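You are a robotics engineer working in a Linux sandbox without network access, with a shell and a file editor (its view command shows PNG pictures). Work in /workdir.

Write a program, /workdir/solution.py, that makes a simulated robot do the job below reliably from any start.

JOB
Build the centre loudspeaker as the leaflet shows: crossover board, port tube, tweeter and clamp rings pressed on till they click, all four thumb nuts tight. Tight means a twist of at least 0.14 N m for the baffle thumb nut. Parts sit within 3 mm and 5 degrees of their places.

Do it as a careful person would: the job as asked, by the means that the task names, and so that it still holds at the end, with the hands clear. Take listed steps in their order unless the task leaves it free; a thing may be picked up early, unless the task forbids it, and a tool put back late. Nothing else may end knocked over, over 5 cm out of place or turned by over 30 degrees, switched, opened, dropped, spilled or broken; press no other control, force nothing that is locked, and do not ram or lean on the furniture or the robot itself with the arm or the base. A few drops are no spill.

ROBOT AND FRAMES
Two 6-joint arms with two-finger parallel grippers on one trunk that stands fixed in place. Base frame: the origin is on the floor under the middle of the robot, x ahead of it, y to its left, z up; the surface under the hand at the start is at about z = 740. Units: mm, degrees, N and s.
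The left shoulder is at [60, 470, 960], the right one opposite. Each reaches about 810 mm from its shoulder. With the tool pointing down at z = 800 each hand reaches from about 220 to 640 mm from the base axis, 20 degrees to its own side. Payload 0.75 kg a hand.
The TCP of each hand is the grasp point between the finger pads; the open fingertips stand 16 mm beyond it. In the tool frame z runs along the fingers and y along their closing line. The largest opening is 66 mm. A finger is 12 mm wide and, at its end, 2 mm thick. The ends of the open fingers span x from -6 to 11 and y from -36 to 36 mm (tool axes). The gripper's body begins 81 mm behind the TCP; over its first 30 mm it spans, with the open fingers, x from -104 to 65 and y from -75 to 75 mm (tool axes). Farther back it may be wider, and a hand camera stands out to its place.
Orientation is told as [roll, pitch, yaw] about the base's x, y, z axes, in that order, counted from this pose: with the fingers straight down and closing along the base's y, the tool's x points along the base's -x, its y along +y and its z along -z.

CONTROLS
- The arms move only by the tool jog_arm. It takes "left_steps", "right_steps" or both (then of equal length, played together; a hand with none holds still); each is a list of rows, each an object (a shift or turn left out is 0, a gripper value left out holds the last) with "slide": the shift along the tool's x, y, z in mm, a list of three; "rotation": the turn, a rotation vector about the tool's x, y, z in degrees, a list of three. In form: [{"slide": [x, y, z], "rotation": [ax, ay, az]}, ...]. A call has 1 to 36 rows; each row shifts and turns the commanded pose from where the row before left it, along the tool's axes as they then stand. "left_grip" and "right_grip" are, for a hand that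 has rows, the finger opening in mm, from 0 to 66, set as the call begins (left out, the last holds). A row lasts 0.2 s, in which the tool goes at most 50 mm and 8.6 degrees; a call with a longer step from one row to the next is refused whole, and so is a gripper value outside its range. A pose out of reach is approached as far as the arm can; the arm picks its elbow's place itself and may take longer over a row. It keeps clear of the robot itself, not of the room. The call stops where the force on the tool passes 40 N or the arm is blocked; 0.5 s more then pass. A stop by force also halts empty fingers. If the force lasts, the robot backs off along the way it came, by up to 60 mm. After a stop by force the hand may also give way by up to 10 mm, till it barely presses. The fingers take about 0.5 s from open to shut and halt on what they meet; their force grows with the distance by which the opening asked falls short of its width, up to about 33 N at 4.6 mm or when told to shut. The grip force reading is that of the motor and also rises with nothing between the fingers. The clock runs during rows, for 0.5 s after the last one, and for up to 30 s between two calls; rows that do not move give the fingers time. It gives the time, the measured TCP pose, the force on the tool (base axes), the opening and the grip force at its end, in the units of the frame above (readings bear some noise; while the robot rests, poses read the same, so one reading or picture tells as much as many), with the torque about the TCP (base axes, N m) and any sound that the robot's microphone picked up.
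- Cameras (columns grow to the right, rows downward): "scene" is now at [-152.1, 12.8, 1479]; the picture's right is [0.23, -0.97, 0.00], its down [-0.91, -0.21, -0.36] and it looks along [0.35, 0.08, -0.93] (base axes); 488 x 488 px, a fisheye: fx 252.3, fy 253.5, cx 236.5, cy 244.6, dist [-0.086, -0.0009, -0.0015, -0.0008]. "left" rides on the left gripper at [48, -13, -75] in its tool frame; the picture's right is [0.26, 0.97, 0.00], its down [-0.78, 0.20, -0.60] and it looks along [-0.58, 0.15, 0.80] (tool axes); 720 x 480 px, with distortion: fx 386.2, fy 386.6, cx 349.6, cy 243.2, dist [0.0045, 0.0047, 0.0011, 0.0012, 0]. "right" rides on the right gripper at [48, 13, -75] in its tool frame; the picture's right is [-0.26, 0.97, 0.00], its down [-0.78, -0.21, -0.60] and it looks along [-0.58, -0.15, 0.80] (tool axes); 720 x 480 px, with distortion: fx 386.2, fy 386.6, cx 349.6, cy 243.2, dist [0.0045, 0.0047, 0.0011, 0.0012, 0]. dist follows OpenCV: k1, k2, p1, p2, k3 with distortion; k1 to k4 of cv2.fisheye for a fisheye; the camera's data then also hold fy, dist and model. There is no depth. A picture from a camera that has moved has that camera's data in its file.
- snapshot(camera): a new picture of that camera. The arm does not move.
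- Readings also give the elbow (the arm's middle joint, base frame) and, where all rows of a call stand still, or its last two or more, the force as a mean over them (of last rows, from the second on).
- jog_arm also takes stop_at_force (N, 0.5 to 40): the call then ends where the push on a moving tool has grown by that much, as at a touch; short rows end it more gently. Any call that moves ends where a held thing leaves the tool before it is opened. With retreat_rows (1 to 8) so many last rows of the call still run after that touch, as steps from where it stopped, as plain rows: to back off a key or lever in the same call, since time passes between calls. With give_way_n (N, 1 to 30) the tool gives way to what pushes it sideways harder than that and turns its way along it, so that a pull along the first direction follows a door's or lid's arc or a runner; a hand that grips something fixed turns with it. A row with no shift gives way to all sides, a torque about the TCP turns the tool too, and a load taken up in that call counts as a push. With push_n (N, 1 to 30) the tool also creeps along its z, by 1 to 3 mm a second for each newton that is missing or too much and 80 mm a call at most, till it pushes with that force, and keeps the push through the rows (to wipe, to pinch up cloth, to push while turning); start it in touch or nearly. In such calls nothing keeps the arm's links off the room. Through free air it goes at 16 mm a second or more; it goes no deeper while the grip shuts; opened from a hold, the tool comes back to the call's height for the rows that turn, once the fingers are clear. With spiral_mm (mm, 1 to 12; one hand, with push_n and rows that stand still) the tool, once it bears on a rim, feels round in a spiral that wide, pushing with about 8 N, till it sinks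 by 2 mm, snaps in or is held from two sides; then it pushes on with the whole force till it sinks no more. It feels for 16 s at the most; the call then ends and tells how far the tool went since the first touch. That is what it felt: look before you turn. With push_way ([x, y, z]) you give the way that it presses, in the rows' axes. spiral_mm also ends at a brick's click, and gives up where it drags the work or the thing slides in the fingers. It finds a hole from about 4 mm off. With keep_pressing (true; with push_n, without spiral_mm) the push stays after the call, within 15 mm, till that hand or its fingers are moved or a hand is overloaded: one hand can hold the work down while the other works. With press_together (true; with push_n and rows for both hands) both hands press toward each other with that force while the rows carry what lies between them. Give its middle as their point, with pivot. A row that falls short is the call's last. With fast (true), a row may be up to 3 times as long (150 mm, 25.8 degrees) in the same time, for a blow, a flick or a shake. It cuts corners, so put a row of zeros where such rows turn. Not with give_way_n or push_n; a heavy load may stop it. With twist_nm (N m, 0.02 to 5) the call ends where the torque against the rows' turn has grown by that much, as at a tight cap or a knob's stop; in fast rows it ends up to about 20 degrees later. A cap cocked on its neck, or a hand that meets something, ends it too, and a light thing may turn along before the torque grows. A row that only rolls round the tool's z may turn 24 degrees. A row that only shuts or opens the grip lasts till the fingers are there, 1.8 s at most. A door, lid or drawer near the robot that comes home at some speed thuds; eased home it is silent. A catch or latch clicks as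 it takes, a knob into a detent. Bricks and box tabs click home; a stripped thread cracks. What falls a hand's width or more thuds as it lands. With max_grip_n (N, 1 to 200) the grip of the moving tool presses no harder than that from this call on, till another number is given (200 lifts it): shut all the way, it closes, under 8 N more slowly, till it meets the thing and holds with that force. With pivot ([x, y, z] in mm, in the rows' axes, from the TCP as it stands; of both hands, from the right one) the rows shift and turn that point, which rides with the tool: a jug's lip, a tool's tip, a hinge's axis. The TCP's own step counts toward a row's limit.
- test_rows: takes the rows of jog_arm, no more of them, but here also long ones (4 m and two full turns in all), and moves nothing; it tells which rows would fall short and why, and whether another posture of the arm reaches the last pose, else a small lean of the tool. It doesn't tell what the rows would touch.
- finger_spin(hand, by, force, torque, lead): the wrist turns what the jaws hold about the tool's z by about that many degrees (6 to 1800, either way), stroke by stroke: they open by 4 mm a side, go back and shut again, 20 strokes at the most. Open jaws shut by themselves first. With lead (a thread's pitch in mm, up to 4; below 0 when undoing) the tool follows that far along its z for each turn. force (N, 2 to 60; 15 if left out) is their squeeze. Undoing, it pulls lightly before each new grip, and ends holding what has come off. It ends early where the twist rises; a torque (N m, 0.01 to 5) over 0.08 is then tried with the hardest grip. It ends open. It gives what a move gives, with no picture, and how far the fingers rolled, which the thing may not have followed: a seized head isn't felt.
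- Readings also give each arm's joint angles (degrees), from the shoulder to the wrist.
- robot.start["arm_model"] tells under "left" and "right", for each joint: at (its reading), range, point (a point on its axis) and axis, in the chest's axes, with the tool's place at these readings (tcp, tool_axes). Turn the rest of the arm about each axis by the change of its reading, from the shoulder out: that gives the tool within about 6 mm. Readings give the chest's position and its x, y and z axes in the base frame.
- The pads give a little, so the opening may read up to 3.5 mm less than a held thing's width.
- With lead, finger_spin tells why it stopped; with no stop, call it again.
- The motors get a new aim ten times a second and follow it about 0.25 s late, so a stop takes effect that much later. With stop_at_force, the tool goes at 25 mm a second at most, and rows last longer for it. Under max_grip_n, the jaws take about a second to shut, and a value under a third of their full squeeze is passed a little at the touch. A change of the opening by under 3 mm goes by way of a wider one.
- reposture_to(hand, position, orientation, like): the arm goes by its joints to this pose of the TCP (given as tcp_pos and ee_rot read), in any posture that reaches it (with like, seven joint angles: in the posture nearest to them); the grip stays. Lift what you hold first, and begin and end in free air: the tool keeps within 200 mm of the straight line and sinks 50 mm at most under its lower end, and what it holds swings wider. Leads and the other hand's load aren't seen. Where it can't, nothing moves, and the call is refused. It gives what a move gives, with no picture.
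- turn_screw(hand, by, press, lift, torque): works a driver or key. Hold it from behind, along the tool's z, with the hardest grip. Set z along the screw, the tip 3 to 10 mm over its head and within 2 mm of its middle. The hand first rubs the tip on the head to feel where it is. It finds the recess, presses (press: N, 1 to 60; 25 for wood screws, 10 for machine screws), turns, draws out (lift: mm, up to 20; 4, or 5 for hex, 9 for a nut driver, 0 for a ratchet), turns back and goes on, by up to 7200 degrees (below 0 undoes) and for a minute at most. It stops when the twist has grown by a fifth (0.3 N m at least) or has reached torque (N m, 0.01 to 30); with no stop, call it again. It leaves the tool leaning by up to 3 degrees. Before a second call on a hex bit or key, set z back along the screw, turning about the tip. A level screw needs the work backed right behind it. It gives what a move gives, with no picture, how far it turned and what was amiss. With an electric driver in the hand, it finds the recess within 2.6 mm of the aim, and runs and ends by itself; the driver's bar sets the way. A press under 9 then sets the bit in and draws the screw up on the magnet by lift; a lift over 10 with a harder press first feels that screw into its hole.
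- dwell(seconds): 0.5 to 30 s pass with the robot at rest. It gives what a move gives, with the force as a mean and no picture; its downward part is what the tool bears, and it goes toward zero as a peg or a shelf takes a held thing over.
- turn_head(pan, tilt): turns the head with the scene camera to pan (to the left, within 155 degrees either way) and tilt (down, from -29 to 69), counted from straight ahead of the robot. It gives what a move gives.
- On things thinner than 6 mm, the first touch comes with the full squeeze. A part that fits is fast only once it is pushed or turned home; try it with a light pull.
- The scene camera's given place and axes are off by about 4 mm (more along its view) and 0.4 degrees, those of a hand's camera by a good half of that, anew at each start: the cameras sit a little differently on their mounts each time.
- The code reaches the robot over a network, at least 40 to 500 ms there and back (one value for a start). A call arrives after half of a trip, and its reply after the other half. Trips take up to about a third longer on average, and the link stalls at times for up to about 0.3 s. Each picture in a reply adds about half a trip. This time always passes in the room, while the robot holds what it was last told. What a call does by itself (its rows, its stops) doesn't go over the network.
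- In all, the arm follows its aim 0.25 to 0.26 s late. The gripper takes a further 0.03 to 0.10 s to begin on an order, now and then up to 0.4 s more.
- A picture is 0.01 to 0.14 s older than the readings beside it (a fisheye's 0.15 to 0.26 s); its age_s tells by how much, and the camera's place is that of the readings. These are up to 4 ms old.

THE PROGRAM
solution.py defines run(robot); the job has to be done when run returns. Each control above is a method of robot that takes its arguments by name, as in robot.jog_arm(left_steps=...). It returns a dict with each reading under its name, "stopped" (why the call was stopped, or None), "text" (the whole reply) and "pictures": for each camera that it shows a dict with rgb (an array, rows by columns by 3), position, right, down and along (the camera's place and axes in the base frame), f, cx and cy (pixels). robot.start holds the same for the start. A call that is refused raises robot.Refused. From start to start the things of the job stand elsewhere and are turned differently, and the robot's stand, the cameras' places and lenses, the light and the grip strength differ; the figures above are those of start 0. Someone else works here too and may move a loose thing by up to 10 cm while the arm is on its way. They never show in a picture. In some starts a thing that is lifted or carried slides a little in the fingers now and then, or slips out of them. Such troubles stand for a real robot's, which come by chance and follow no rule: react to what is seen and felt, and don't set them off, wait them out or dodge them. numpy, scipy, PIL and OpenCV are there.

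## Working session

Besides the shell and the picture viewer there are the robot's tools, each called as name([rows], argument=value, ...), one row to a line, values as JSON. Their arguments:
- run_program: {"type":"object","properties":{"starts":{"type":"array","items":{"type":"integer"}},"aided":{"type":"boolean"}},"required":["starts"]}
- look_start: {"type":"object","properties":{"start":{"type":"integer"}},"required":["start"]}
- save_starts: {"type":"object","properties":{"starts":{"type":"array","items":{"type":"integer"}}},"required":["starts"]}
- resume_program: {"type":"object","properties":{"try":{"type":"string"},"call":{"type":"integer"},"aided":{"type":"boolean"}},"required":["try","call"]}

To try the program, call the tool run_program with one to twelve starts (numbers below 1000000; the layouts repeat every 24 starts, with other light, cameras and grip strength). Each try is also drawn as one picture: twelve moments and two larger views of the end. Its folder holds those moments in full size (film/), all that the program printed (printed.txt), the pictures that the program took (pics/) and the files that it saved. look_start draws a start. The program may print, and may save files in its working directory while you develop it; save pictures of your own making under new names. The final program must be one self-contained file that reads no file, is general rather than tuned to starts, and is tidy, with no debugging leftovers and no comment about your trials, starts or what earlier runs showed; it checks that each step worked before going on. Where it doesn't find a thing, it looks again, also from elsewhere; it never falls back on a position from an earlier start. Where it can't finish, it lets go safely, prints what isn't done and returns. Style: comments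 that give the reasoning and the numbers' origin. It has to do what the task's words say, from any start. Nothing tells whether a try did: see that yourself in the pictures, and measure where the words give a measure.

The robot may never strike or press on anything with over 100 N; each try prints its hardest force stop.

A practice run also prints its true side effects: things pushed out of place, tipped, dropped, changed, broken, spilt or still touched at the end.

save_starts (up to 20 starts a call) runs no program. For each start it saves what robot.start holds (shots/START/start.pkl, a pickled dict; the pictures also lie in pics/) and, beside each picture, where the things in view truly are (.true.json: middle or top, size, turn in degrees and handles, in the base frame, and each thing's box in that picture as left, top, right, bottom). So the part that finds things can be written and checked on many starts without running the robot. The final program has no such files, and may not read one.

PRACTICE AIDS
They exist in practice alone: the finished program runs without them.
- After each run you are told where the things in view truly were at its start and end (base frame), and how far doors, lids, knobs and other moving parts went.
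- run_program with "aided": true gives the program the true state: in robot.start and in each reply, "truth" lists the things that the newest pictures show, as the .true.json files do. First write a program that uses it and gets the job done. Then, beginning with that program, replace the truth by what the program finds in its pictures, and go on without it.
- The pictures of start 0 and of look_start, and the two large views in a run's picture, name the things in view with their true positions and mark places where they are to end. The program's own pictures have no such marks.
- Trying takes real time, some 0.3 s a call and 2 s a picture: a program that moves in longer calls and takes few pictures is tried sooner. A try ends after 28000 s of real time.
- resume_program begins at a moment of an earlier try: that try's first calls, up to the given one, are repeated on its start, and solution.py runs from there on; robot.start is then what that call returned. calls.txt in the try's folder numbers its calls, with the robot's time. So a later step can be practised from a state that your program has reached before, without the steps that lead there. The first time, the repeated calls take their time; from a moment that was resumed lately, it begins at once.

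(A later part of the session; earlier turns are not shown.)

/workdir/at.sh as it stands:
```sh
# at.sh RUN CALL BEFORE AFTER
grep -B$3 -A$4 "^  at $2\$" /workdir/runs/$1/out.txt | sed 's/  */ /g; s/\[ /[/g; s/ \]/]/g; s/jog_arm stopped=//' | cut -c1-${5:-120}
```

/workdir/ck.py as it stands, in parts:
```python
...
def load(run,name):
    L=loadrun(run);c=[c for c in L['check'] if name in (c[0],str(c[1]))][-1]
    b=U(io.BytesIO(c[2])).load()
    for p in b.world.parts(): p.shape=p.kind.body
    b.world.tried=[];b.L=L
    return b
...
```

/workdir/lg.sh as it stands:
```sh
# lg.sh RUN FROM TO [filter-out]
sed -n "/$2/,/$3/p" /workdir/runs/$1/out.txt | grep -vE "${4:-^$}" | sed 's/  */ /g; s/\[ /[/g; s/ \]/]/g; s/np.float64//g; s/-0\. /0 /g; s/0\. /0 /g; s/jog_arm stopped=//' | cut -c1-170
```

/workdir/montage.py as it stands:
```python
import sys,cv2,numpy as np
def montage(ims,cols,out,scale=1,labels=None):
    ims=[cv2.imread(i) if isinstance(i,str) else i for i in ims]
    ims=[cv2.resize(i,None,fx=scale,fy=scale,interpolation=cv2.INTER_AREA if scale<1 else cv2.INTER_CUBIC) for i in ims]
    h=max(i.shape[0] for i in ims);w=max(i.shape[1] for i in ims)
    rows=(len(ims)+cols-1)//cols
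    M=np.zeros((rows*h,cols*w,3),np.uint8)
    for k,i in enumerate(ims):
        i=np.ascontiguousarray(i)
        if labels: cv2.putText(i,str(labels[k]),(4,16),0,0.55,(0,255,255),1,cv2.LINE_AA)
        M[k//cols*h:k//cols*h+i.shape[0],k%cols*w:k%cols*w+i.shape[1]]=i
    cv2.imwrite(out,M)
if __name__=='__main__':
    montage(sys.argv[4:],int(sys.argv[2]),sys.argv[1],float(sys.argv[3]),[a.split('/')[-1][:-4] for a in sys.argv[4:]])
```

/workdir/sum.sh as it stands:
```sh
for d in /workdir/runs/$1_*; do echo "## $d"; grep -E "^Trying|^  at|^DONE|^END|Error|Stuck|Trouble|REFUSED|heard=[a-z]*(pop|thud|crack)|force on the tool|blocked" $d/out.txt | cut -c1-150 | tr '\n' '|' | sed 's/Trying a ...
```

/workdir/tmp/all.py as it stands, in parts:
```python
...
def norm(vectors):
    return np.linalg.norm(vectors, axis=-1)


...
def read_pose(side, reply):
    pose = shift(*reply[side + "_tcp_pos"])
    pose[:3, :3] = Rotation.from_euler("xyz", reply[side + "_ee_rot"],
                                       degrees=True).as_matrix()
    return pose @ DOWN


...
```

```bash
cd /workdir && sh sum.sh 025 700; cat t50.py | head -40
```

```text
## /workdir/runs/025_start14
the woofer slipped out of the fingers. @ 1081|DONE|END calls 1185 MB 305 real 2090 cpu 157|

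STEP clamp ring 1152
## /workdir/runs/025_start26
the cabinet is no longer where it stood. @ 963|DONE|END calls 1288 MB 309 real 2259 cpu 165|

STEP clamp ring 1233
## /workdir/runs/025_start28
the thumb nut is not between the fingers. @ 621|the thumb nut is not between the fingers. @ 895|the clamp ring does not go in. @ 1307|DONE|END calls 1426 MB 307 real 2858 cpu 181|

STEP clamp ring 1163
## /workdir/runs/025_start30
the fingers do not get round the window brace. @ 245|the fingers do not get round the window brace. @ 256|the felt pad is no longer where it lay. @ 304|the cabinet is no longer where it stood. @ 552|the thumb nut is not between the fingers. @ 1246|DONE|END calls 1785 MB 319 real 2877 cpu 181|

STEP clamp ring 1725
## /workdir/runs/025_start31
the thumb nut is not between the fingers. @ 522|the thumb nut is not between the fingers. @ 639|the thumb nut is not between the fingers. @ 866|the thumb nut is not between the fingers. @ 969|the thumb nut is not between the fingers. @ 1199|the tweeter did not go all the way in. @ 1417|the woofer is no longer where it lay. @ 1509|DONE|END calls 1670 MB 316 real 2826 cpu 183|

STEP clamp ring 1617
## /workdir/runs/025_start33
the cabinet is no longer where it stood. @ 537|DONE|END calls 1398 MB 310 real 2558 cpu 174|

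STEP clamp ring 1373
## /workdir/runs/025_start34
the thumb nut is not between the fingers. @ 579|the cabinet is no longer where it stood. @ 772|the thumb nut is not between the fingers. @ 1157|the clamp ring has been moved. @ 1253|the woofer is no longer where it lay. @ 1445|DONE|END calls 1592 MB 316 real 2740 cpu 179|

STEP clamp ring 1557
## /workdir/runs/025_start35
    raise Stuck(f"no hand gets the {kind.name} to its place")|<run_path>.Stuck: no hand gets the felt pad to its place|END calls 266 MB 391 real 791 cpu 173|

STEP felt pad 266
## /workdir/runs/025_start39
  [255] jog_arm stopped=stopped in row 2 (left hand): the force on the tool passed its limit at 40 N (the readings are from after the  heard=None|  [256] jog_arm stopped=stopped in row 2 (left hand): the force on the tool passed its limit at 40 N (the readings are from after the  heard=None|the fingers do not get round the felt pad. @ 258|the fingers do not get round the felt pad. @ 269|the fingers do not get round the woofer. @ 1083|DONE|END calls 1222 MB 305 real 2286 cpu 159|

STEP clamp ring 1185
## /workdir/runs/025_start43
the tweeter is no longer where it lay. @ 1069|    raise Stuck(f"no hand gets the {kind.name} to its place")|<run_path>.Stuck: no hand gets the tweeter to its place|END calls 1077 MB 291 real 1968 cpu 142|

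STEP tweeter 1066
import pickle,glob,numpy as np
for d in sorted(glob.glob('runs/02[13]_*')):
    L=pickle.load(open(d+'/log.pkl','rb'))['log'];last=None;out=[];ev=''
    for i,(n,k,r) in enumerate(L):
        if 'twist_nm' in k: ev=('L' if 'left the tool' in r['stopped'] else 'T') if r['stopped'] else '.'
        c=[t for t in r.get('truth') or [] if 'cabinet' in t['name']]
        if c and n=='snapshot':
            if ev and last is not None:
                j=np.linalg.norm(np.subtract(c[0]['centre'],last));out.append(ev+('%d'%j if j>4 else ''))
            ev='';last=c[0]['centre']
    print(d[5:],''.join(out))
```

```bash
cd /workdir && for c in 522 639 866 969; do sh at.sh 025_start31 $c 12 6 110; echo ---; done; sed -i 's/02\[13\]/025/' t50.py; python3 t50.py
```

```text
 nut 0.97 126 0.2 [-0.8 0.7 -0.2] 467
 cab 0.98 62 [-0.6 1.8 -0.1 0.4]
 nut 0.89 116 0.0 [-0.4 -0.1 -0.1] 477
 twists [0.08 0.07 0.02 0.05 0.1 0.15 0.09 0.04 -0.01 0.12 0.15 0.08 -0. 0.02 0.09 0.13 0.12 0.05 0.01 0.1 0.1
 cab 0.55 12 [1.6 0.7 -0.2 -0.5]
 cab 0.55 12 [1.6 0.7 -0.1 -0.5]
 nut 0.92 119 0.0 [2. 0.8 -0.4] 514
 [519] stopped in row 24 (left hand): the held thing left the tool; the commanded pose is now the measured one
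 cab 0.15 9 [-3.4 2.6 -0.1 1.1]
 cab 0.80 82 [-9.4 8.2 0.1 2.8]
 nut 0.80 93 0.0 [-0.1 0.1 0.4] 522
Trying again: the thumb nut is not between the fingers.
 at 522
 recheck thumb nut 0.90 250
 cab 0.98 201 [-0.4 -0.3 -0. -0.2]
 cab 0.95 86 [0.4 0.2 0.2 0.2]
 cab 0.98 198 [0.2 -0.2 -0.1 0.1]
 cab 0.91 86 [1.2 0.9 0.2 0.3]
 cab 0.98 202 [0.2 -0.2 0.1 0.1]
---
 cab 0.81 173 [0.2 0.2 -0. 0.1]
 nut 0.81 105 0.0 [-0.4 -0.1 -0.4] 593
 cab 0.60 12 [0.2 0. -0.2 -0.1]
 cab 0.60 12 [0.1 0. -0.2 -0.1]
 nut 0.89 116 0.0 [-0.5 -0.2 -0.3] 597
 cab 0.88 58 [-0.1 0.3 0. 0.4]
 nut 0.94 122 0.0 [-0.3 0. 0.4] 605
 twists [0.18 0.1 0.11 0.01 0.05 0.16 0.15 0.03 -0. 0.11 0.14 0.09 -0.01 -0. 0.12 0.12 0.08 0.03 0.14 0.15 0.1
 cab 0.33 7 [0.1 0.5 -0.2 0.1]
 cab 0.24 11 [-11.2 -0.8 -0.2 0.9]
 nut 0.94 122 0.0 [-4.3 -0.7 0.1] 639
Trying again: the thumb nut is not between the fingers.
 at 639
 cab 0.81 200 [2.6 1. -0.1 0.7]
 nut 0.81 105 0.0 [-0.3 -0.3 -0.4] 641
 cab 0.63 12 [0.2 0.3 -0.2 0.1]
 cab 0.63 12 [0.5 0.4 -0.2 0.2]
 nut 0.90 117 0.0 [-0.7 -0.1 -0.1] 645
 cab 0.79 48 [-0. 0.3 -0.1 0.3]
---
 twists [0.08 0.14 0.2 0.18 0.06 0.02 0.15 0.17 0.13 0.1 0.08 0.15 0.19 0.16 0.11 0.12 0.02 0.3 0.12 0.13] 16.
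 cab 0.84 186 [0.1 -1.3 0.1 -0.9]
 nut 0.80 104 0.0 [-0.5 0. -0.1] 815
 cab 1.00 62 [0.9 -0. -0.1 0.3]
 nut 0.87 113 0.0 [-0.3 -0. -0.1] 822
 twists [0.11 0.07 0.05 0.14 0.19 0.1 0.12 0.03 0.18 0.14 0.1 0.06 0.12 0.14 0.13 0.09 0.1 0.05 0.17 0.18 0.1 
 cab 0.87 194 [0.7 -0.1 0.4 0.]
 nut 0.85 110 0.0 [-0.6 0.1 0.] 858
 [863] stopped in row 18 (left hand): the held thing left the tool; the commanded pose is now the measured one
 cab 0.88 56 [-6.3 1.9 -0.3 -1.6]
 nut 0.76 99 0.0 [-0.8 -0.1 -0.6] 866
Trying again: the thumb nut is not between the fingers.
 at 866
 cab 0.99 209 [1.3 0.5 0. -0.5]
 cab 0.97 91 [1. 0.7 0.3 0.2]
 cab 1.00 205 [0.3 -0.2 0.1 0.1]
 cab 0.97 93 [0.9 0.5 0.2 0.2]
 cab 0.99 201 [-0.2 -0.1 0. 0.1]
 cab 0.98 89 [1.2 1. -0. 0.2]
---
 nut 0.77 100 0.0 [0.4 -0.2 0.1] 933
 cab 0.88 212 [0.2 -0.1 0. -0.1]
 nut 0.82 106 0.0 [-0.6 0.2 0.4] 937
 [942] stopped in row 9 (left hand): the torque grew by the amount asked; the commanded pose is now the measur
 cab 0.78 62 [-0. -0.3 -0.2 -0.2]
 nut 0.84 109 0.0 [-0.4 0.2 0.4] 946
 [965] stopped in row 1 (left hand): the held thing left the tool; the commanded pose is now the measured one 
 twists [0.2 0.18 0.13 0.03 0.22 0.24 0.14 0.1 0.09 0.2 0.19 0.03 0.02 0.11 0.03] 0.2 965
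 cab 0.11 23 [1.1 4.4 0.4 -0.2]
 cab 0.72 160 [-6.6 -16.6 0. -5.8]
 nut 0.85 92 0.1 [-0.3 0.1 -0.1] 969
Trying again: the thumb nut is not between the fingers.
 at 969
 cab 0.99 200 [-0.6 -0.5 0.3 -0.1]
 cab 0.88 83 [1.1 1.5 0.4 0.1]
 cab 0.99 199 [0.2 -0.4 -0.2 0.]
 cab 0.92 86 [1.5 0.7 0. 0.4]
 cab 0.99 199 [0.2 -0.3 0.3 0.]
 cab 0.93 91 [0.7 -0.2 0.5 0.4]
---
025_start14 .............................
025_start26 ............................L24T
025_start28 .............T..............L8.
025_start30 .......L19................................
025_start31 .......L12..........L5T................
025_start33 .......L29..........................
025_start34 ...................................
025_start35 
025_start39 ..............L...............
025_start43 ..............4.4.................L
```

```bash
cd /workdir && cat > t65.py <<'E'
import glob,re,sys,numpy as np,pickle
for run in sys.argv[1:]:
  for d in sorted(glob.glob(f'runs/{run}_*')):
    T=open(d+'/out.txt').read()
    L=pickle.load(open(d+'/log.pkl','rb'))['log']
    out=[]
    for m in re.finditer(r'twists \[([^\]]*)\] (\S+) (\d+)|STEP thumb',T):
        if not m[1]: out.append('|');continue
        v=np.array(m[1].split(),float);n=int(m[3]);k=L[n][1];side='left' if 'left_steps' in k else 'right'
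        s=np.sort(v)[::-1]
        out.append('%s%d:%d/%d m%d F%.0f'%(side[0],len(v),100*s[0],100*s[min(1,len(s)-1)],100*v.mean(),L[n-1][2][side+'_gripper_force']))
    print(d[5:],' '.join(out))
E
python3 t65.py 025
```

```text
025_start14 | l27:38/25 m14 F29 | r17:28/24 m15 F29 | l26:34/30 m17 F29 | r6:0/0 m-1 F28 r21:24/24 m13 F29
025_start26 | l4:34/30 m26 F33 | r5:28/28 m23 F33 | l5:32/32 m20 F33 | r6:9/7 m5 F33 r3:42/38 m33 F33
025_start28 | l6:1/0 m-1 F33 l4:31/25 m21 F33 | l5:31/27 m22 F33 | l4:32/25 m20 F34 | l6:7/7 m4 F33 l5:27/24 m19 F34
025_start30 | r6:5/1 m1 F21 r11:26/23 m15 F21 | l27:22/21 m12 F21 l27:24/23 m12 F21 l27:21/20 m12 F21 l27:25/20 m11 F21 l27:22/21 m12 F21 l26:27/24 m14 F21 | r6:4/2 m1 F21 r26:26/23 m15 F21 r21:24/24 m13 F21 | l6:9/7 m4 F21 l27:24/21 m11 F21 l15:23/17 m10 F21 l14:24/23 m14 F21
025_start31 | l6:1/-1 m-2 F22 l27:19/18 m9 F22 l25:22/18 m8 F22 l27:25/25 m12 F22 | l20:30/20 m13 F22 l27:20/19 m11 F22 l15:24/22 m12 F22 l20:25/24 m12 F22 | l15:16/15 m5 F22 l15:26/23 m8 F22 | l23:27/26 m12 F22
025_start33 | l9:28/25 m15 F25 | r27:23/22 m13 F25 r19:20/18 m11 F25 r21:27/25 m14 F26 | l23:55/43 m13 F25 | r16:26/24 m15 F25
025_start34 | l27:20/19 m11 F23 l24:26/21 m12 F23 l23:36/30 m14 F23 | r6:3/3 m1 F23 r19:23/22 m14 F23 r24:25/24 m15 F23 | l14:26/25 m13 F22 | r6:0/0 m0 F23 r27:24/23 m13 F23 r27:24/21 m13 F23 r23:26/23 m13 F23
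025_start35 
025_start39 | l9:37/25 m18 F33 | r5:31/24 m20 F33 | l4:28/28 m22 F33 | r6:4/2 m1 F33 r6:28/27 m20 F33
025_start43 | l6:11/9 m4 F28 l23:21/19 m10 F28 l25:22/21 m11 F28 l10:31/25 m15 F28 | l6:8/5 m3 F28 l11:27/25 m16 F28 | l16:24/24 m14 F28 | l27:23/23 m13 F28 l12:28/24 m16 F28
```

```bash
cd /workdir && ls runs/025_start31 | head; cat > t66.py <<'E'
import pickle,numpy as np
L=pickle.load(open('runs/025_start31/log.pkl','rb'))['log']
for i in (477,514):
    print(i,[t for t in L[i][2]['truth'] if 'nut' in t['name']][:1])
print(L[490][1].keys(),L[490][2]['text'][:900])
for i,(n,k,r) in enumerate(L):
    if n=='dwell': print(r['text'][:700]);break
E
python3 t66.py; cat runs/025_start31/*.txt | grep -i -E "nut" | grep -v "^  \|STEP\|Trying\|checkp" | head -5 | cut -c1-600
```

```text
calls.txt
film
film.png
log.pkl
out.txt
pics
printed.txt
solution.py
477 [{'name': 'baffle thumb nut', 'centre': [292.0, 330.0, 831.0], 'size': [20.0, 20.0, 14.0], 'yaw': -159.0, 'tilt': 0, 'foot_top_z': [824.0, 838.0]}]
514 [{'name': 'baffle thumb nut', 'centre': [294.0, 331.0, 831.0], 'size': [20.0, 20.0, 14.0], 'yaw': -177.0, 'tilt': 0, 'foot_top_z': [824.0, 838.0]}]
dict_keys(['left_steps']) time: 1002.9
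left_tcp_pos: [292.5, 327.4, 842.8]
left_ee_rot: [-1.6, -1.1, -34.6]
left_force: [-3.9, 2.6, 1.6]
left_moment: [0.11, -0.15, 0.0]
left_finger_gap: 18.9
left_gripper_force: 22.2
left_joint angles: [30.3, 0.6, 0.0, 135.8, 2.4, 42.8, -6.2]
left_elbow: [118.6, 439.6, 1258.7]
right_tcp_pos: [291.7, -547.9, 1043.8]
right_ee_rot: [-3.8, 1.4, 5.1]
right_force: [-0.3, -0.1, 0.0]
right_moment: [-0.02, -0.01, 0.04]
right_finger_gap: 66.1
right_gripper_force: 0.1
right_joint angles: [-15.3, -21.6, 0.0, 115.0, -4.1, 86.7, -20.2]
right_elbow: [7.3, -456.2, 1259.9]
left joints allow a turn about the tool's z of: [170.0, -180.0]
chest position: [-0.0, -0.1, 960.1]
chest axes: [[1.0, 0.0, 0.0], [0.0, 1.0, 0.0], [0.0, 0.0, 1.0]]
head pan, tilt: [0.0, 48.0]
time: 10.6
left_tcp_pos: [298.5, 541.6, 1045.0]
left_ee_rot: [0.1, -0.6, 0.0]
left_force: [7.8, 1.3, 1.8]
left_mean force: [6.99, 1.6, 2.93]
left_moment: [-0.09, 0.21, 0.02]
left_finger_gap: 65.8
left_gripper_force: 0.1
left_joint angles: [-16.8, -21.2, 0.0, 114.3, 0.1, 86.3, -16.8]
left_elbow: [8.1, 454.0, 1261.4]
right_tcp_pos: [298.3, -540.7, 1043.7]
right_ee_rot: [-0.4, -0.3, 0.0]
right_force: [8.2, -1.5, 3.0]
right_mean force: [9.4, -1.72, 3.64]
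right_moment: [0.01, 0.21, -0.02]
right_finger_gap: 66.1
right_gripper_force: 0.0
right_joint angles: [-16.2, -21.1, 0.0, 114.5, -0.3, 86.2, -16.2]
right_elbow: [8.7, -453.6, 1260.6]
chest position: [-0.0, -0.1, 960.1]
chest axes: [[1.0, 0.0, 0.
carry thumb nut [398.  59. 747.] 0 -> [320.  12. 740.] 0 134
carry thumb nut [384. 151. 747.] 0 -> [560. 400. 746.] 0 153
```

```bash
cd /workdir && cat > t66.py <<'E'
import glob,re,sys,numpy as np,pickle
for run in sys.argv[1:]:
  for d in sorted(glob.glob(f'runs/{run}_*')):
    T=open(d+'/out.txt').read()
    L=pickle.load(open(d+'/log.pkl','rb'))['log']
    def yaw(n,step,side):
        while not (L[n][0]=='snapshot' and L[n][2].get('truth')): n+=step
        tr=L[n][2]['truth']
        c=[t for t in tr if 'cabinet' in t['name']];u=[t for t in tr if 'nut' in t['name']]
        if not c or not u: return np.nan
        return min(u,key=lambda t:np.linalg.norm(np.subtract(t['centre'],P)))['yaw']-c[0]['yaw']
    out=[]
    for m in re.finditer(r'twists \[([^\]]*)\] (\S+) (\d+)|STEP thumb',T):
        if not m[1]: out.append('|');continue
        v=np.array(m[1].split(),float);n=int(m[3]);k=L[n][1];side='left' if 'left_steps' in k else 'right'
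        P=L[n][2][side+'_tcp_pos'];s=np.sort(v)[::-1]
        out.append('%d/%d:%.0f'%(100*s[0],100*s[min(1,len(s)-1)],(yaw(n,-1,side)-yaw(n,1,side)+30)%360-30))
    print(d[5:],' '.join(out))
E
python3 t66.py 025 024
```

```text
025_start14 | 38/25:22 | 28/24:24 | 34/30:16 | 0/0:40 24/24:21
025_start26 | 34/30:19 | 28/28:23 | 32/32:15 | 9/7:39 42/38:13
025_start28 | 1/0:41 31/25:18 | 31/27:22 | 32/25:22 | 7/7:40 27/24:14
025_start30 | 5/1:40 26/23:12 | 22/21:31 24/23:4 21/20:3 25/20:2 22/21:2 27/24:1 | 4/2:40 26/23:16 24/24:3 | 9/7:40 24/21:18 23/17:2 24/23:2
025_start31 | 1/-1:40 19/18:18 22/18:3 25/25:6 | 30/20:29 20/19:2 24/22:1 25/24:2 | 16/15:16 26/23:3 | 27/26:18
025_start33 | 28/25:17 | 23/22:32 20/18:3 27/25:16 | 55/43:22 | 26/24:19
025_start34 | 20/19:30 26/21:3 36/30:3 | 3/3:39 23/22:24 25/24:3 | 26/25:17 | 0/0:39 24/23:21 24/21:3 26/23:3
025_start35 
025_start39 | 37/25:22 | 31/24:26 | 28/28:15 | 4/2:39 28/27:18
025_start43 | 11/9:31 21/19:10 22/21:3 31/25:1 | 8/5:39 27/25:23 | 24/24:22 | 23/23:27 28/24:1
024_start0 | 27/23:20 | 7/7:38 30/28:18 | 23/23:15 | 8/7:38 27/27:14
024_start1 | 28/23:16 | 28/26:25 | 28/26:14 | 28/23:16
024_start12 | 28/25:20 | 25/23:19 | 3/3:40 23/22:31 27/27:1 | 26/25:19
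024_start13 | 28/26:17 | 28/27:17 | 31/30:11 | 12/11:38 36/34:13
024_start14 
024_start3 | 28/25:18 | 2/1:42 30/24:35 | 28/24:17 | 5/2:40 27/23:14
024_start5 | 5/4:39 30/24:29 | 28/28:28 | 8/6:40 26/23:17 | 37/27:25
024_start8 | 24/18:26 26/25:2 | 11/7:41 28/26:22 | 20/19:21 26/24:2 | 7/7:40 18/18:16 22/19:2 27/23:1
```

```bash
cd /workdir && cat > t67.py <<'E'
import glob,re,sys,numpy as np,pickle
from dev import *
for run in sys.argv[1:]:
  for d in sorted(glob.glob(f'runs/{run}_*')):
    T=open(d+'/out.txt').read()
    L=pickle.load(open(d+'/log.pkl','rb'))['log']
    tw=lambda r,s:-read_pose(s,r)[:3,2]@r[s+'_moment']
    sp={'left':[],'right':[]};fr={'left':[],'right':[]};back={'left':[],'right':[]};op={'left':[],'right':[]}
    for i,(n,k,r) in enumerate(L):
        if 'twist_nm' in k and not r['stopped']:
            s='left' if 'left_steps' in k else 'right';sp[s].append(tw(r,s))
            if 'twist_nm' not in L[i+1][1]: op[s].append(tw(L[i+1][2],s))
    for m in re.finditer(r'twists \[([^\]]*)\] (\S+) (\d+)',T):
        v=np.array(m[1].split(),float);n=int(m[3]);k=L[n][1];s='left' if 'left_steps' in k else 'right'
        if len(v)==6 and v.max()<.14: fr[s]+=list(v)
    print(d[5:],' | '.join('%s spin %.3f sd %.3f open %.3f sd %.3f free %.3f sd %.3f'%(s[0],np.median(sp[s]),np.std(sp[s]),np.mean(op[s]),np.std(op[s]),np.mean(fr[s] or [np.nan]),np.std(fr[s] or [np.nan])) for s in sp if sp[s]))
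E
OMP_NUM_THREADS=1 python3 t67.py 025
```

```text
025_start14 l spin 0.072 sd 0.038 open 0.013 sd 0.046 free nan sd nan | r spin 0.091 sd 0.047 open 0.042 sd 0.049 free -0.010 sd 0.014
025_start26 l spin 0.067 sd 0.036 open 0.013 sd 0.037 free nan sd nan | r spin 0.078 sd 0.048 open 0.022 sd 0.035 free 0.058 sd 0.020
025_start28 l spin 0.071 sd 0.034 open 0.002 sd 0.030 free 0.017 sd 0.040
025_start30 l spin 0.050 sd 0.040 open -0.003 sd 0.039 free 0.040 sd 0.032 | r spin 0.079 sd 0.031 open 0.030 sd 0.035 free 0.012 sd 0.019
025_start31 l spin 0.067 sd 0.047 open 0.031 sd 0.042 free -0.023 sd 0.020
025_start33 l spin 0.082 sd 0.046 open 0.039 sd 0.041 free nan sd nan | r spin 0.056 sd 0.038 open 0.011 sd 0.042 free nan sd nan
025_start34 l spin 0.078 sd 0.033 open -0.004 sd 0.035 free nan sd nan | r spin 0.075 sd 0.032 open 0.023 sd 0.041 free 0.005 sd 0.019
025_start35 
025_start39 l spin 0.078 sd 0.042 open 0.045 sd 0.026 free nan sd nan | r spin 0.054 sd 0.035 open -0.007 sd 0.023 free 0.013 sd 0.015
025_start43 l spin 0.077 sd 0.038 open 0.022 sd 0.043 free 0.041 sd 0.038
```

```bash
cd /workdir && sh lg.sh 025_start28 "STEP clamp ring 1163" "at 1307" "cab |over " | head -32; echo; sh at.sh 025_start31 1417 26 3 100 | grep -v "cab "
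```

```text
STEP clamp ring 1163
carry clamp ring [622. -28. 746.] 0 -> [340 -16. 740.] 0 1163
 watch 0.82 147 [-0.9 -0.6 0.4 0.] 1166
 watch 0.86 154 [0.2 0 -0.3 0.] 1169
 pick clamp ring right lean 44 gap 66.0 miss [-1.7 -0.2 0.7] 1173
 hold 0.56 0.67 102 gap 59.1 [-0.6 -0.2 1.2 0.1 -0.5 -0.2] 1176
 hold 0.57 0.57 87 gap 59.1 1178
 watch 0.60 107 [1.8 4.9 0 0.] 1186
 watch 0.44 79 [1.7 -0.6 0.3 0.] 1189
 watch 0.41 74 [0.3 -0.5 0.2 0.] 1189
 watch 0.92 164 [0.7 -2.2 4.8 0.] 1189
 pick clamp ring left lean 10 gap 66.0 miss [2.7 1.5 -0.3] 1193
 hold 0.19 0.73 114 gap 58.7 [-1.1 0.6 -1.1 -2.6 0.7 -0.] 1196
 hold 0.81 0.93 144 gap 58.7 [0 0.1 -0.2 -1. 0.2 0.] 1198
 hold 0.88 0.88 136 gap 58.7 1200
 lower 2 [0.3 1.6 10.2 0.6 -0.3 0.5] [0 1. 16.] 1203
 feel [4. 6.6 5.2 0.4 -1.8 -0.1] [10 -11. 13.] 1204
 hold 0.23 0.88 132 gap 58.1 [0.9 0.1 -0.5 -1.3 12.8 0.2] 1207
 lower 2 [2. 1.6 12.8 0.5 -0.8 0.4] [1. 0 24.] 1213
 [1214] stopped in row 2 (left hand): it sank and bears again, or is held from two sides; the commanded pose is now th heard=None
 feel [3.1 3.2 7.1 -0.2 -1.9 -0.5] [1. -2. 4.] 1214
 hold 0.51 0.88 130 gap 58.2 [0.3 0 -0.5 -0.7 2.3 0.2] 1217
 lower 2 [2.9 2.9 14.1 0.8 -1.1 -0.] [-5. 6. 22.] 1223
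 [1224] stopped in row 2 (left hand): it sank and bears again, or is held from two sides; the commanded pose is now th heard=None
 feel [6.7 8.9 6.9 0.2 -2.2 -0.3] [0 -1. 3.] 1224
 hold 0.30 0.82 122 gap 58.2 [0.3 0.1 -0.3 -0.4 4.2 0.1] 1227
 lower 2 [3.4 3.1 14.8 1.2 -1.4 0.2] [-4. 4. 21.] 1230
 [1231] stopped in row 2 (left hand): it sank and bears again, or is held from two sides; the commanded pose is now th heard=None
 feel [1.6 6.6 7.5 0.1 -0.4 0.1] [7. -6. 2.] 1231
 hold 0.70 0.83 123 gap 58.6 [0 0 -0.2 0 0.7 -0.] 1234
 hold 0.84 0.84 124 gap 58.6 1236
 lower 2 [3.8 3.4 14.6 1. -1.5 0.2] [-1. 3. 28.] 1242

 watch 0.83 118 [-0. 0.2 0. -0.] 1392
 pick tweeter left lean 0 gap 60.6 miss [0. 0.4 0.2] 1396
 hold 0.72 0.77 97 gap 38.9 [0.6 -0. -0.5 0.2 0.3 -0.] 1399
 hold 0.84 0.86 108 gap 38.9 [0.2 -0. -0.1 0. 0.2 0.] 1401
 hold 0.85 0.85 108 gap 38.9 1403
 over 3 [0.2 0.5 19.2 -0. -0.1 -0.1]
 lower 4.5 [-0.7 -0.1 8.6 0.1 -0.1 -0.1] [-1. 4. 14.] 1407
 seen 0.60 85 [-2.5 -2.1 6.1 0.8 -1.1 0.] 1411
 seen 1.00 132 [0.4 0.8 8.5 11.6 -10.3 -0.1] 1411
 seen 0.92 130 [-1.2 -0.4 8.1 8.3 -6.3 -0.] 1411
 seen 0.43 50 [-0.5 -0.6 -0.4 0.2 -0.1 -0.] 1417
 seen 0.94 134 [1.4 2. 8.7 14.1 -14.6 -0.] 1417
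 seen 0.89 127 [0.8 2. 7.7 13.2 -13.2 -0.] 1417
 seen 0.31 36 [-1. -2.3 -0.6 1. -0.5 0.] 1417
 seen 0.96 136 [0.8 1.5 7.6 14.2 -13.8 0.] 1417
 seen 0.94 133 [0.4 1.4 7. 13.5 -13.2 0.] 1417
 seen 0.32 38 [0.1 -0.2 0.4 -0.1 0.3 -0.] 1417
 seen 0.94 133 [0.3 0.9 6.7 13.9 -13.3 0.] 1417
 seen 0.92 131 [-0.2 0.6 5.9 13.3 -12.7 0.] 1417
Trying again: the tweeter did not go all the way in.
 at 1417
 watch 0.83 118 [0.2 -0.4 0.1 -0.] 1419
 watch 0.78 111 [-0.1 -0.1 0.3 0.] 1422
 pick tweeter left lean 16 gap 60.6 miss [0.6 0.1 0.8] 1426
```

```bash
cd /workdir && sed -n 1,135p src/h_world.py
```

```text
# ----------------------------------------------------------------------------
# What is known to be on the bench, and finding the parts in pictures.
# ----------------------------------------------------------------------------

CELL = 56.0  # the bench is searched in squares of this size


class Trouble(Exception):
    """Something went wrong that another try may put right."""


class Stuck(Exception):
    """The job cannot go on."""


class Askew(Trouble):
    """A part is in the fingers, but not as it should be."""


class Lost(Trouble):
    """A part is not where it was believed to be."""

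    def __init__(self, part, how):
        super().__init__(f"the {part.name} {how}")
        self.part = part


class Thing:
    def __init__(self, name, shape, pose):
        self.name = name
        self.shape = shape
        self.pose = pose
        self.seat = None  # its pose in the cabinet's frame, once it is fitted

    @property
    def middle(self):
        return apply(self.pose, np.mean(self.shape.bounds, 0))

    def distance(self, points, within=40.0):
        """The least distance of the points from the thing, up to a limit."""
        local = apply(inv(self.pose), points)
        low, high = self.shape.bounds
        local = local[((local > low - within) & (local < high + within)).all(1)]
        return min(self.shape.distance(local).min(), within) if len(local) else within

    def outside(self, points):
        """How far points lie outside the box round the thing, seen from above."""
        frame = levelled(self.pose)
        corners = apply(inv(frame) @ self.pose, grid(*zip(*self.shape.bounds)))
        local = apply(inv(frame), points)
        return np.maximum(corners.min(0) - local, local - corners.max(0))[..., :2].max(-1)


class Part(Thing):
    def __init__(self, kind, pose):
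        super().__init__(kind.name, kind.body, pose)
        self.kind = kind
        self.origin = pose  # where it was last taken from

    def distance(self, points, within=40.0):
        """As for any thing, less a berth round a tall part that could topple."""
        berth = max(self.kind.top - 30, 0) / 4 * (self.seat is None)
        return super().distance(points, within + berth) - berth

    @property
    def upright(self):
        return tilt_of(self.pose) < 25


class World:
    def __init__(self):
        self.things = []
        self.trays = []
        self.cabinet = None
        self.tried = []  # the tool poses used in the present step
        self.edge = None  # a pose on the bench's front edge, x pointing inward

    def parts(self, kind=None):
        return [thing for thing in self.things
                if isinstance(thing, Part) and kind in (None, thing.kind)]

    def loose(self, kind=None):
        return [part for part in self.parts(kind) if part.seat is None]

    def fitted(self, kind=None):
        return [part for part in self.parts(kind) if part.seat is not None]

    def clearance(self, points, but=(), within=40.0):
        """The least distance of the points from the table and the things."""
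        return min([points[:, 2].min() - TABLE, within]
                   + [thing.distance(points, within) for thing in self.things
                      if thing not in but])

    def from_kerbs(self, points):
        """How far points are from the trays' rims, nests and bars."""
        return np.min([tray.shape.distance(apply(inv(tray.pose), points.reshape(-1, 3)), 1)
                       for tray in self.trays], axis=0).reshape(points.shape[:-1])

    @contextlib.contextmanager
    def supposing(self, more=(), less=()):
        """Plan for a while as if some things were there and others were not."""
        self.things = [thing for thing in self.things if thing not in less] + list(more)
        try:
            yield
        finally:
            self.things = [thing for thing in self.things if thing not in more] + list(less)

    def cover(self, *but):
        """The things that may hide another one, as View takes them."""
        return [(thing.shape, thing.pose) for thing in self.things
                if thing not in but and thing not in self.trays]

    def ground(self, places):
        """The points on which parts would rest at some places."""
        points = np.c_[np.asarray(places)[:, :2], np.full(len(places), TABLE)]
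        for tray in self.trays:
            points[tray.outside(points) < 0, 2] += TRAY_FLOOR
        points[self.cabinet.outside(points) < -4, 2] += FRONT if self.fitted(BAFFLE) else FLOOR
        return points

    def inboard(self, points):
        """How far points lie from the bench's front edge."""
        return apply(inv(self.edge), points)[..., 0]

    def cells(self, centre=(520, -20), radius=640):
        """The squares round a place, by default all that a hand can reach."""
        steps = np.arange(-(radius // CELL), radius // CELL + 1) * CELL
        cells = self.ground(centre[:2] + grid(steps, steps))
        return cells[(norm(cells[:, :2] - centre[:2]) <= radius)
                     & (self.inboard(cells) > -CELL / 2) & (distances(cells).min(0) < 810)]

    def guesses(self, kind, views, cells, tips, by_colour):
        """Likely poses of a kind of part in some cells, the likeliest first."""
        stances = [rz(yaw) @ lying(kind, tip) for tip in tips
                   for yaw in range(0, kind.period or (360 if tip % 180 else 1),
```

```bash
cd /workdir && python3 show.py 025_start28 3 0.6 1189 1198 1200 1207 1217 1236; sh lg.sh 025_start28 "at 1307" "DONE" "cab |over " | head -40 | cut -c1-100; grep -n "^RING\|^WOOFER\|^TWEETER" -A7 src/f_parts.py
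```

```text
6
 at 1307
 hold 0.84 0.84 123 gap 58.5 1309
 watch 0.94 168 [-1.9 -1.1 0.1 -0.] 1316
 watch 0.90 161 [-0.1 0 -0.2 0.] 1319
 pick clamp ring left lean 10 gap 66.0 miss [-0.5 0.1 1.5] 1323
 hold 0.46 0.92 141 gap 58.7 [0.2 0.4 -1.8 -1.9 -0.9 -0.1] 1326
 hold 0.89 0.91 139 gap 58.7 [0 0 -0.1 -0.4 0.6 -0.] 1328
 hold 0.88 0.88 135 gap 58.7 1330
 lower 2 [0.4 1. 11. 0.4 -0.3 0.3] [2. -5. 20.] 1333
 feel [0.3 1.4 11.3 0.4 -0.6 0.6] [-13. 11. 12.] 1334
 hold 0.90 0.90 137 gap 58.7 1337
 lower 2 [-0.1 0.6 11.2 0.2 -0.1 0.1] [0 2. 22.] 1341
 feel [0.2 0.8 11.2 -0.3 -0.2 0.3] [-13. 9. 9.] 1342
 hold 0.90 0.90 137 gap 58.7 1345
 lower 2 [-0.1 1.4 11.3 0.2 -0.2 0.2] [-1. 2. 26.] 1351
 feel [-0.6 1.3 11.5 -0.1 -0.2 -0.1] [-10 6. 6.] 1352
 hold 0.89 0.89 136 gap 58.7 1355
 lower 2 [0 0.3 11. 0.2 -0.3 0.7] [0 -1. 28.] 1361
 feel [-1.1 0.3 11.1 -0.3 0.2 1.] [-13. 11. 10.] 1362
 hold 0.91 0.93 143 gap 58.7 [0 0 -0.1 -0.1 0.6 -0.] 1365
 hold 0.94 0.94 144 gap 58.7 1367
 lower 2 [0.5 1.5 8. 0.3 -0.3 -0.2] [-2. 2. 13.] 1373
 feel [0 1. 7.1 0.7 -0.5 1.2] [14. -10 9.] 1374
 hold 0.37 0.93 143 gap 58.7 [-0.2 0 -0.4 -0.4 -4.1 0.] 1377
 lower 2 [0.5 1.1 12.1 0.5 -0.1 0.6] [-2. 4. 18.] 1382
 feel [-1.9 -0.7 12.5 0.2 -0.8 -0.5] [-11. 8. 8.] 1383
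 hold 0.94 0.94 145 gap 58.7 1386
 lower 2 [-1.3 1. 12.1 0.5 -0.4 0.6] [-4. 3. 32.] 1392
 feel [-2.7 0.5 12.6 0 -0.8 -1.2] [-13. 8. 9.] 1393
 hold 0.94 0.94 144 gap 58.7 1396
 lower 2 [-0.5 2.5 5.3 0.4 -0.2 -0.1] [1. -1. 18.] 1402
 feel [-5.8 7.9 4.6 0.2 0 -2.3] [3. 1. 4.] 1403
 seen 0.21 34 [0.5 -1.2 -1.7 0.2 0.2 0.] 1407
 seen 0.55 72 [-1.8 7.3 -3.1 -11.9 -6.5 0.] 1407
 seen 1.00 154 [-3.5 10.3 0.9 0 0.2 0.] 1407
 seen 1.00 144 [-0.2 0.6 0.3 0.2 0.2 0.] 1414
 touch [0 -0.4 0.8] [1. -1. 11.] 1420
 [1421] None heard=snap
 press 4.0 [73.2 -2.1 97.4] [6. -7. 15.] 50.9
 seen 1.00 155 [-0.5 0.5 -0.4 -0.1 0.2 0.] 1425
14:WOOFER_HOLES = (-46.0, 23.6), (74.0, 23.6)
15-TRAY_FLOOR = 6.0
16-# The driver tray's nests (x, y, radius), and the panel tray's bars (xs, ys).
17-NESTS = (85, 78, 22), (85, -10, 22), (85, -88, 16.5), (-5, -88, 19.5)
18-BARS = ((-130, -124), (20, 130)), ((124, 130), (20, 130)), ((24, 42), (-100, -30))
19-BAR_TOP = 18.0
20-
21-
--
216:TWEETER = round_kind(
217-    "tweeter", [((1, 14), 15.3, DARK), ((14, 24.7), 19.3, ANY)],
218-    [(24.9, 14.0, ANY), (21, 9.4, DARK)], 5, grip=(0, 0, 13),
219-    seats=[(TWEETER_HOLE[0], 0, FRONT - 16)], entry=16, crown=16.5,
220-    paint=((0, 0.65), (0, 1.3), (1.15, 9)), face=around(4, 22), tips=(72, 180))
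221-TUBE = round_kind(
222-    "port tube", [((1.5, 46), 12.5, DARK), ((46, 54), 17.0, DARK)],
223-    [(54, 11.0, DARK)], grip=(0, 0, 42),
--
226:WOOFER = round_kind(
227-    "woofer", [((0, 16), 15.9, ANY), ((16, 34), (15.5, 23), DARK), ((34, 42), 27.0, ANY)],
228-    [(42, 23.45, DARK), (39.7, 19.5, YELLOW), (34.7, 6.9, np.negative(YELLOW))], 7.5,
229-    grip=(0, 0, 32), seats=[(x, 0, FRONT - 34) for x, _ in WOOFER_HOLES], entry=34,
230-    paint=((0.5, 9), (0.88, 9), (0, 0.8)), face=around(13, 37), tips=(72, 180))
231:RING = round_kind(
232-    "clamp ring", [((0, 12), 29.7, ANY)], [(12, 23.75, DARK)], grip=(0, 0, 3),
233-    seats=[(x, 0, FRONT) for x, _ in WOOFER_HOLES], entry=8, crown=26.7,
234-    paint=((0.9, 9), (0, 9), (1.15, 9)), face=around(26.5, 12), tips=(90, 180))
235-KINDS = BOARD, BRACE, PAD, BAFFLE, NUT, TWEETER, TUBE, WOOFER, RING  # the leaflet's order
236-
237-
```

View /workdir/tmp/m.png

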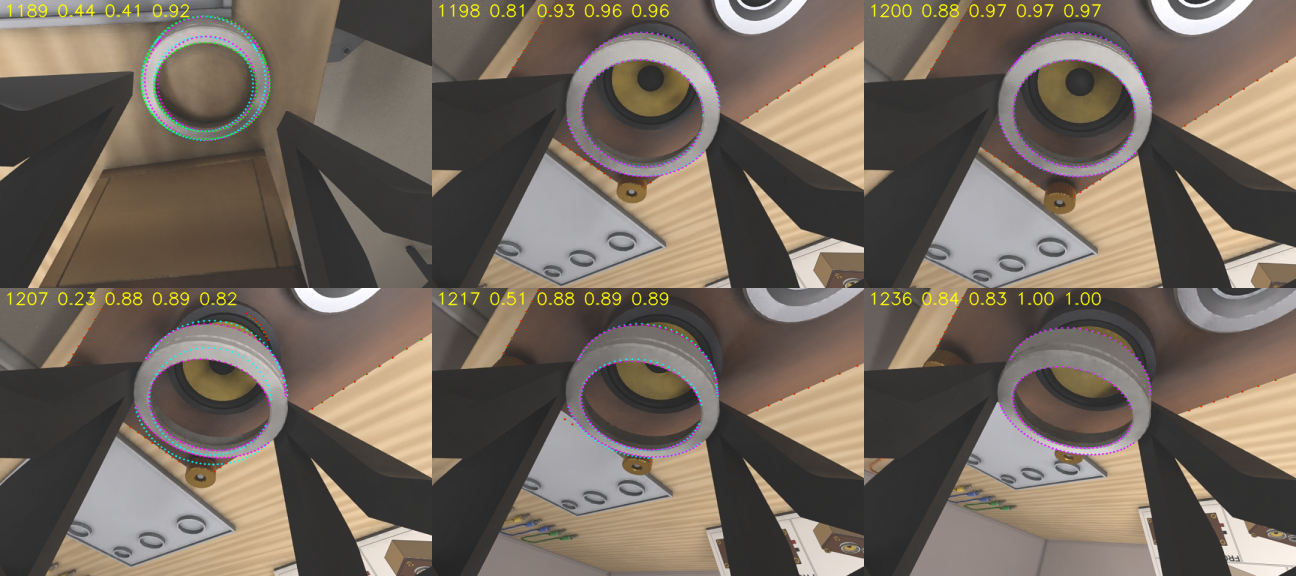

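```bash
cd /workdir && sh lg.sh 025_start28 "STEP clamp ring 1163" "DONE" | grep "cab " | awk 'NR%3==1' | tr '\n' ';' | cut -c1-900; echo; sh lg.sh 025_start28 "checkpoint find_parts" "STEP window" | grep -v "watch\|hold\|pick" | tr '\n' ';' | cut -c1-1500; echo; cat src/g_calibration.py
```

```text
 cab 0.96 26 [1.5 5. -0.2 -0.1]; cab 0.97 28 [1.6 4.9 0 -0.1]; cab 0.89 16 [2.1 0.1 0.1 -0.1]; cab 0.94 15 [2.5 0.2 0 -0.3]; cab 1.00 14 [1.8 0.1 -0.1 0.1]; cab 1.00 14 [2.4 0.2 0 -0.4]; cab 1.00 15 [1.9 0.1 -0.1 0.2]; cab 1.00 15 [2.9 0.2 -0.1 -0.2]; cab 0.70 16 [2.2 0.2 0.1 -0.2]; cab 0.95 21 [4.4 4.9 0 0.]; cab 1.00 12 [4.9 1.5 0.1 0.1]; cab 1.00 22 [5.2 1.3 0 0.1]; cab 0.95 21 [5.9 1.8 0.2 0.2]; cab 0.95 21 [5.7 1.1 0 0.2]; cab 0.96 22 [5.3 1.1 -0.1 0.4]; cab 1.00 17 [6.1 0.7 -0.1 0.]; cab 0.91 20 [6.4 0.2 0.1 0.3]; cab 0.60 35 [9.4 3.8 -0.1 0.6]; cab 1.00 30 [1. 0.5 -0.9 -0.1];

== checkpoint find_parts call 94 real 451; baffle [474. 567. 764.] tilt 0 ('err', array([4.3, -2.8, 1.6]), 0, -0.2); crossover board [629. 270 751.] tilt 0 ('err', array([1.8, -3.8, 0.4]), 0, -0.7); window brace [504. 427. 778.] tilt 0 ('err', array([2.8, -2.5, -0.1]), 0, -0.2); felt pad [569. 437. 757.] tilt 0 ('err', array([2.5, -3.7, 0.3]), 0, -0.3); felt pad [356. 209. 751.] tilt 0 ('err', array([1.3, -1.8, -0.1]), 0, 0.0); tweeter [397. 2. 752.] tilt 0 ('err', array([-0.1, -2.4, 0.4]), 0, 0); port tube [381. -244. 774.] tilt 0 ('err', array([-0.2, -1.7, 0.6]), 0, 0); woofer [631. 63. 762.] tilt 0 ('err', array([0.3, -2.7, 0.7]), 0, 0); woofer [537. -225. 768.] tilt 0 ('err', array([-0.6, -3.5, 0.6]), 0, 0); clamp ring [380 -89. 752.] tilt 0 ('err', array([-0.5, -2.9, 0.2]), 0, 0); clamp ring [622. -28. 746.] tilt 0 ('err', array([0.5, -3.5, -0.]), 0, 0); thumb nut [652. 171. 747.] tilt 0 ('err',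 array([2. , -3.9, -0.2]), 0, 0); thumb nut [644. -137. 747.] tilt 0 ('err', array([-0.1, -3.9, -0.2]), 0, 0); thumb nut [361. 73. 747.] tilt 0 ('err', array([0.5, -1.7, -0.2]), 0, 0); thumb nut [292. -135. 747.] tilt 0 ('err', array([-0.7, -1.8, -0.3]), 0, 0);carry felt pad [356. 209. 751.] 0 -> [400 422. 746.] 0 94;carry tweeter [397. 2. 752.] 0 -> [340 -16. 740.] 0 114;carry thumb nut [361. 73. 747.] 0 -> [360 472. 746.] 0 134; recheck crossover board 0.97 281; recheck felt pad 0.93 234; recheck tweeter 0.86 249; recheck woofer 0.74 510; recheck clamp ring 0.78 146; recheck cla

# ----------------------------------------------------------------------------
# Calibration: where the hands truly are, learnt from pictures of the cabinet.
# ----------------------------------------------------------------------------

# How far each joint, and last the camera, may sit from where it is said to:
# standard deviations of a shift and a turn. The joints' zeros account for the
# 2 to 6 degrees that the task names, the rest for its "some millimetres".
LINK_SPREAD = np.array([[3.5, 3.5, 1.0, 0.25, 0.30, 0.90],
                        [0.3, 0.4, 0.3, 0.06, 0.25, 0.05],
                        [0.4, 0.4, 0.7, 0.05, 0.30, 0.05],
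                        [0.4, 0.4, 0.5, 0.05, 0.05, 2.70],
                        [0.3, 0.3, 0.5, 0.05, 1.30, 0.05],
                        [0.4, 0.3, 0.5, 0.08, 0.05, 1.90],
                        [1.7, 1.7, 1.7, 0.17, 0.17, 0.17]])
# What this model leaves unexplained in any one picture: flex, and readings.
SIGHTING_SPREAD = np.array([0.15, 0.15, 0.15, 0.05, 0.05, 0.05])


class Calibration:
    """Least-squares estimate of both arms' errors and of landmarks' places.

    A landmark is a thing that lies level and still at a known height.
    """

    def __init__(self, mounts):
        self.mounts = mounts
        self.errors = {side: np.zeros_like(LINK_SPREAD) for side in SIDES}
        self.landmarks = []
        self.sightings = []
        self.doubt = np.diag(np.tile(LINK_SPREAD.ravel(), 2) ** 2)

    def frames(self, side, joints):
        *frames, tool = links(side, joints, self.errors[side])
        return frames + [tool @ self.mounts[side] @ motion(self.errors[side][6])]

    def camera(self, side, joints):
        return self.frames(side, joints)[-1]

    def slopes(self, side, joints, point):
        """How the errors move something at a point that rides on the camera."""
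        own = np.hstack([lever(point - frame[:3, 3]) @ both_axes(frame)
                         for frame in self.frames(side, joints)])
        return np.hstack([own * (other == side) for other in SIDES])

    def spread(self, side, joints, point):
        """Covariance of where a thing at a point will seem to be."""
        slopes = self.slopes(side, joints, point)
        return slopes @ self.doubt[:slopes.shape[1], :slopes.shape[1]] @ slopes.T

    def new_landmark(self, pose):
        self.landmarks.append(pose)
        return len(self.landmarks) - 1

    def add(self, landmark, view, fit):
        doubt = np.linalg.inv(fit.sureness + 1e-4 * np.eye(6))
        sureness = np.linalg.inv(doubt + np.diag(SIGHTING_SPREAD ** 2))
        self.sightings.append((landmark, view.side, view.joints,
                               inv(view.camera) @ fit.pose, sureness))
        for leeway in (1e6, 1e6, 400.0, 100.0, 100.0):
            self.improve(leeway)

    def improve(self, leeway):
        """One Gauss-Newton step; sightings that miss by more count for less."""
        size = 2 * LINK_SPREAD.size
        errors = np.r_[np.ravel(list(self.errors.values())),
                       np.zeros(3 * len(self.landmarks))]
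        matrix = np.diag(np.r_[np.tile(LINK_SPREAD.ravel(), 2),
                               np.full(len(errors) - size, 30.0)] ** -2)
        pull = -matrix @ errors
        for landmark, side, joints, seen, sureness in self.sightings:
            pose = self.camera(side, joints) @ seen
            miss = difference(self.landmarks[landmark], pose)
            slopes = np.zeros((6, len(errors)))
            slopes[:, :size] = self.slopes(side, joints, pose[:3, 3])
            slopes[[0, 1, 5], size + 3 * landmark + np.arange(3)] = -1
            weight = sureness / (1 + miss @ sureness @ miss / leeway)
            matrix += slopes.T @ weight @ slopes
            pull += slopes.T @ weight @ miss
        self.doubt = np.linalg.inv(matrix)
        step = self.doubt @ pull
        for side, change in zip(SIDES, step[:size].reshape(2, -1, 6)):
            self.errors[side] += change
        self.landmarks = [moved(pose, (x, y, 0, 0, 0, yaw)) for pose, (x, y, yaw)
                          in zip(self.landmarks, step[size:].reshape(-1, 3))]
```

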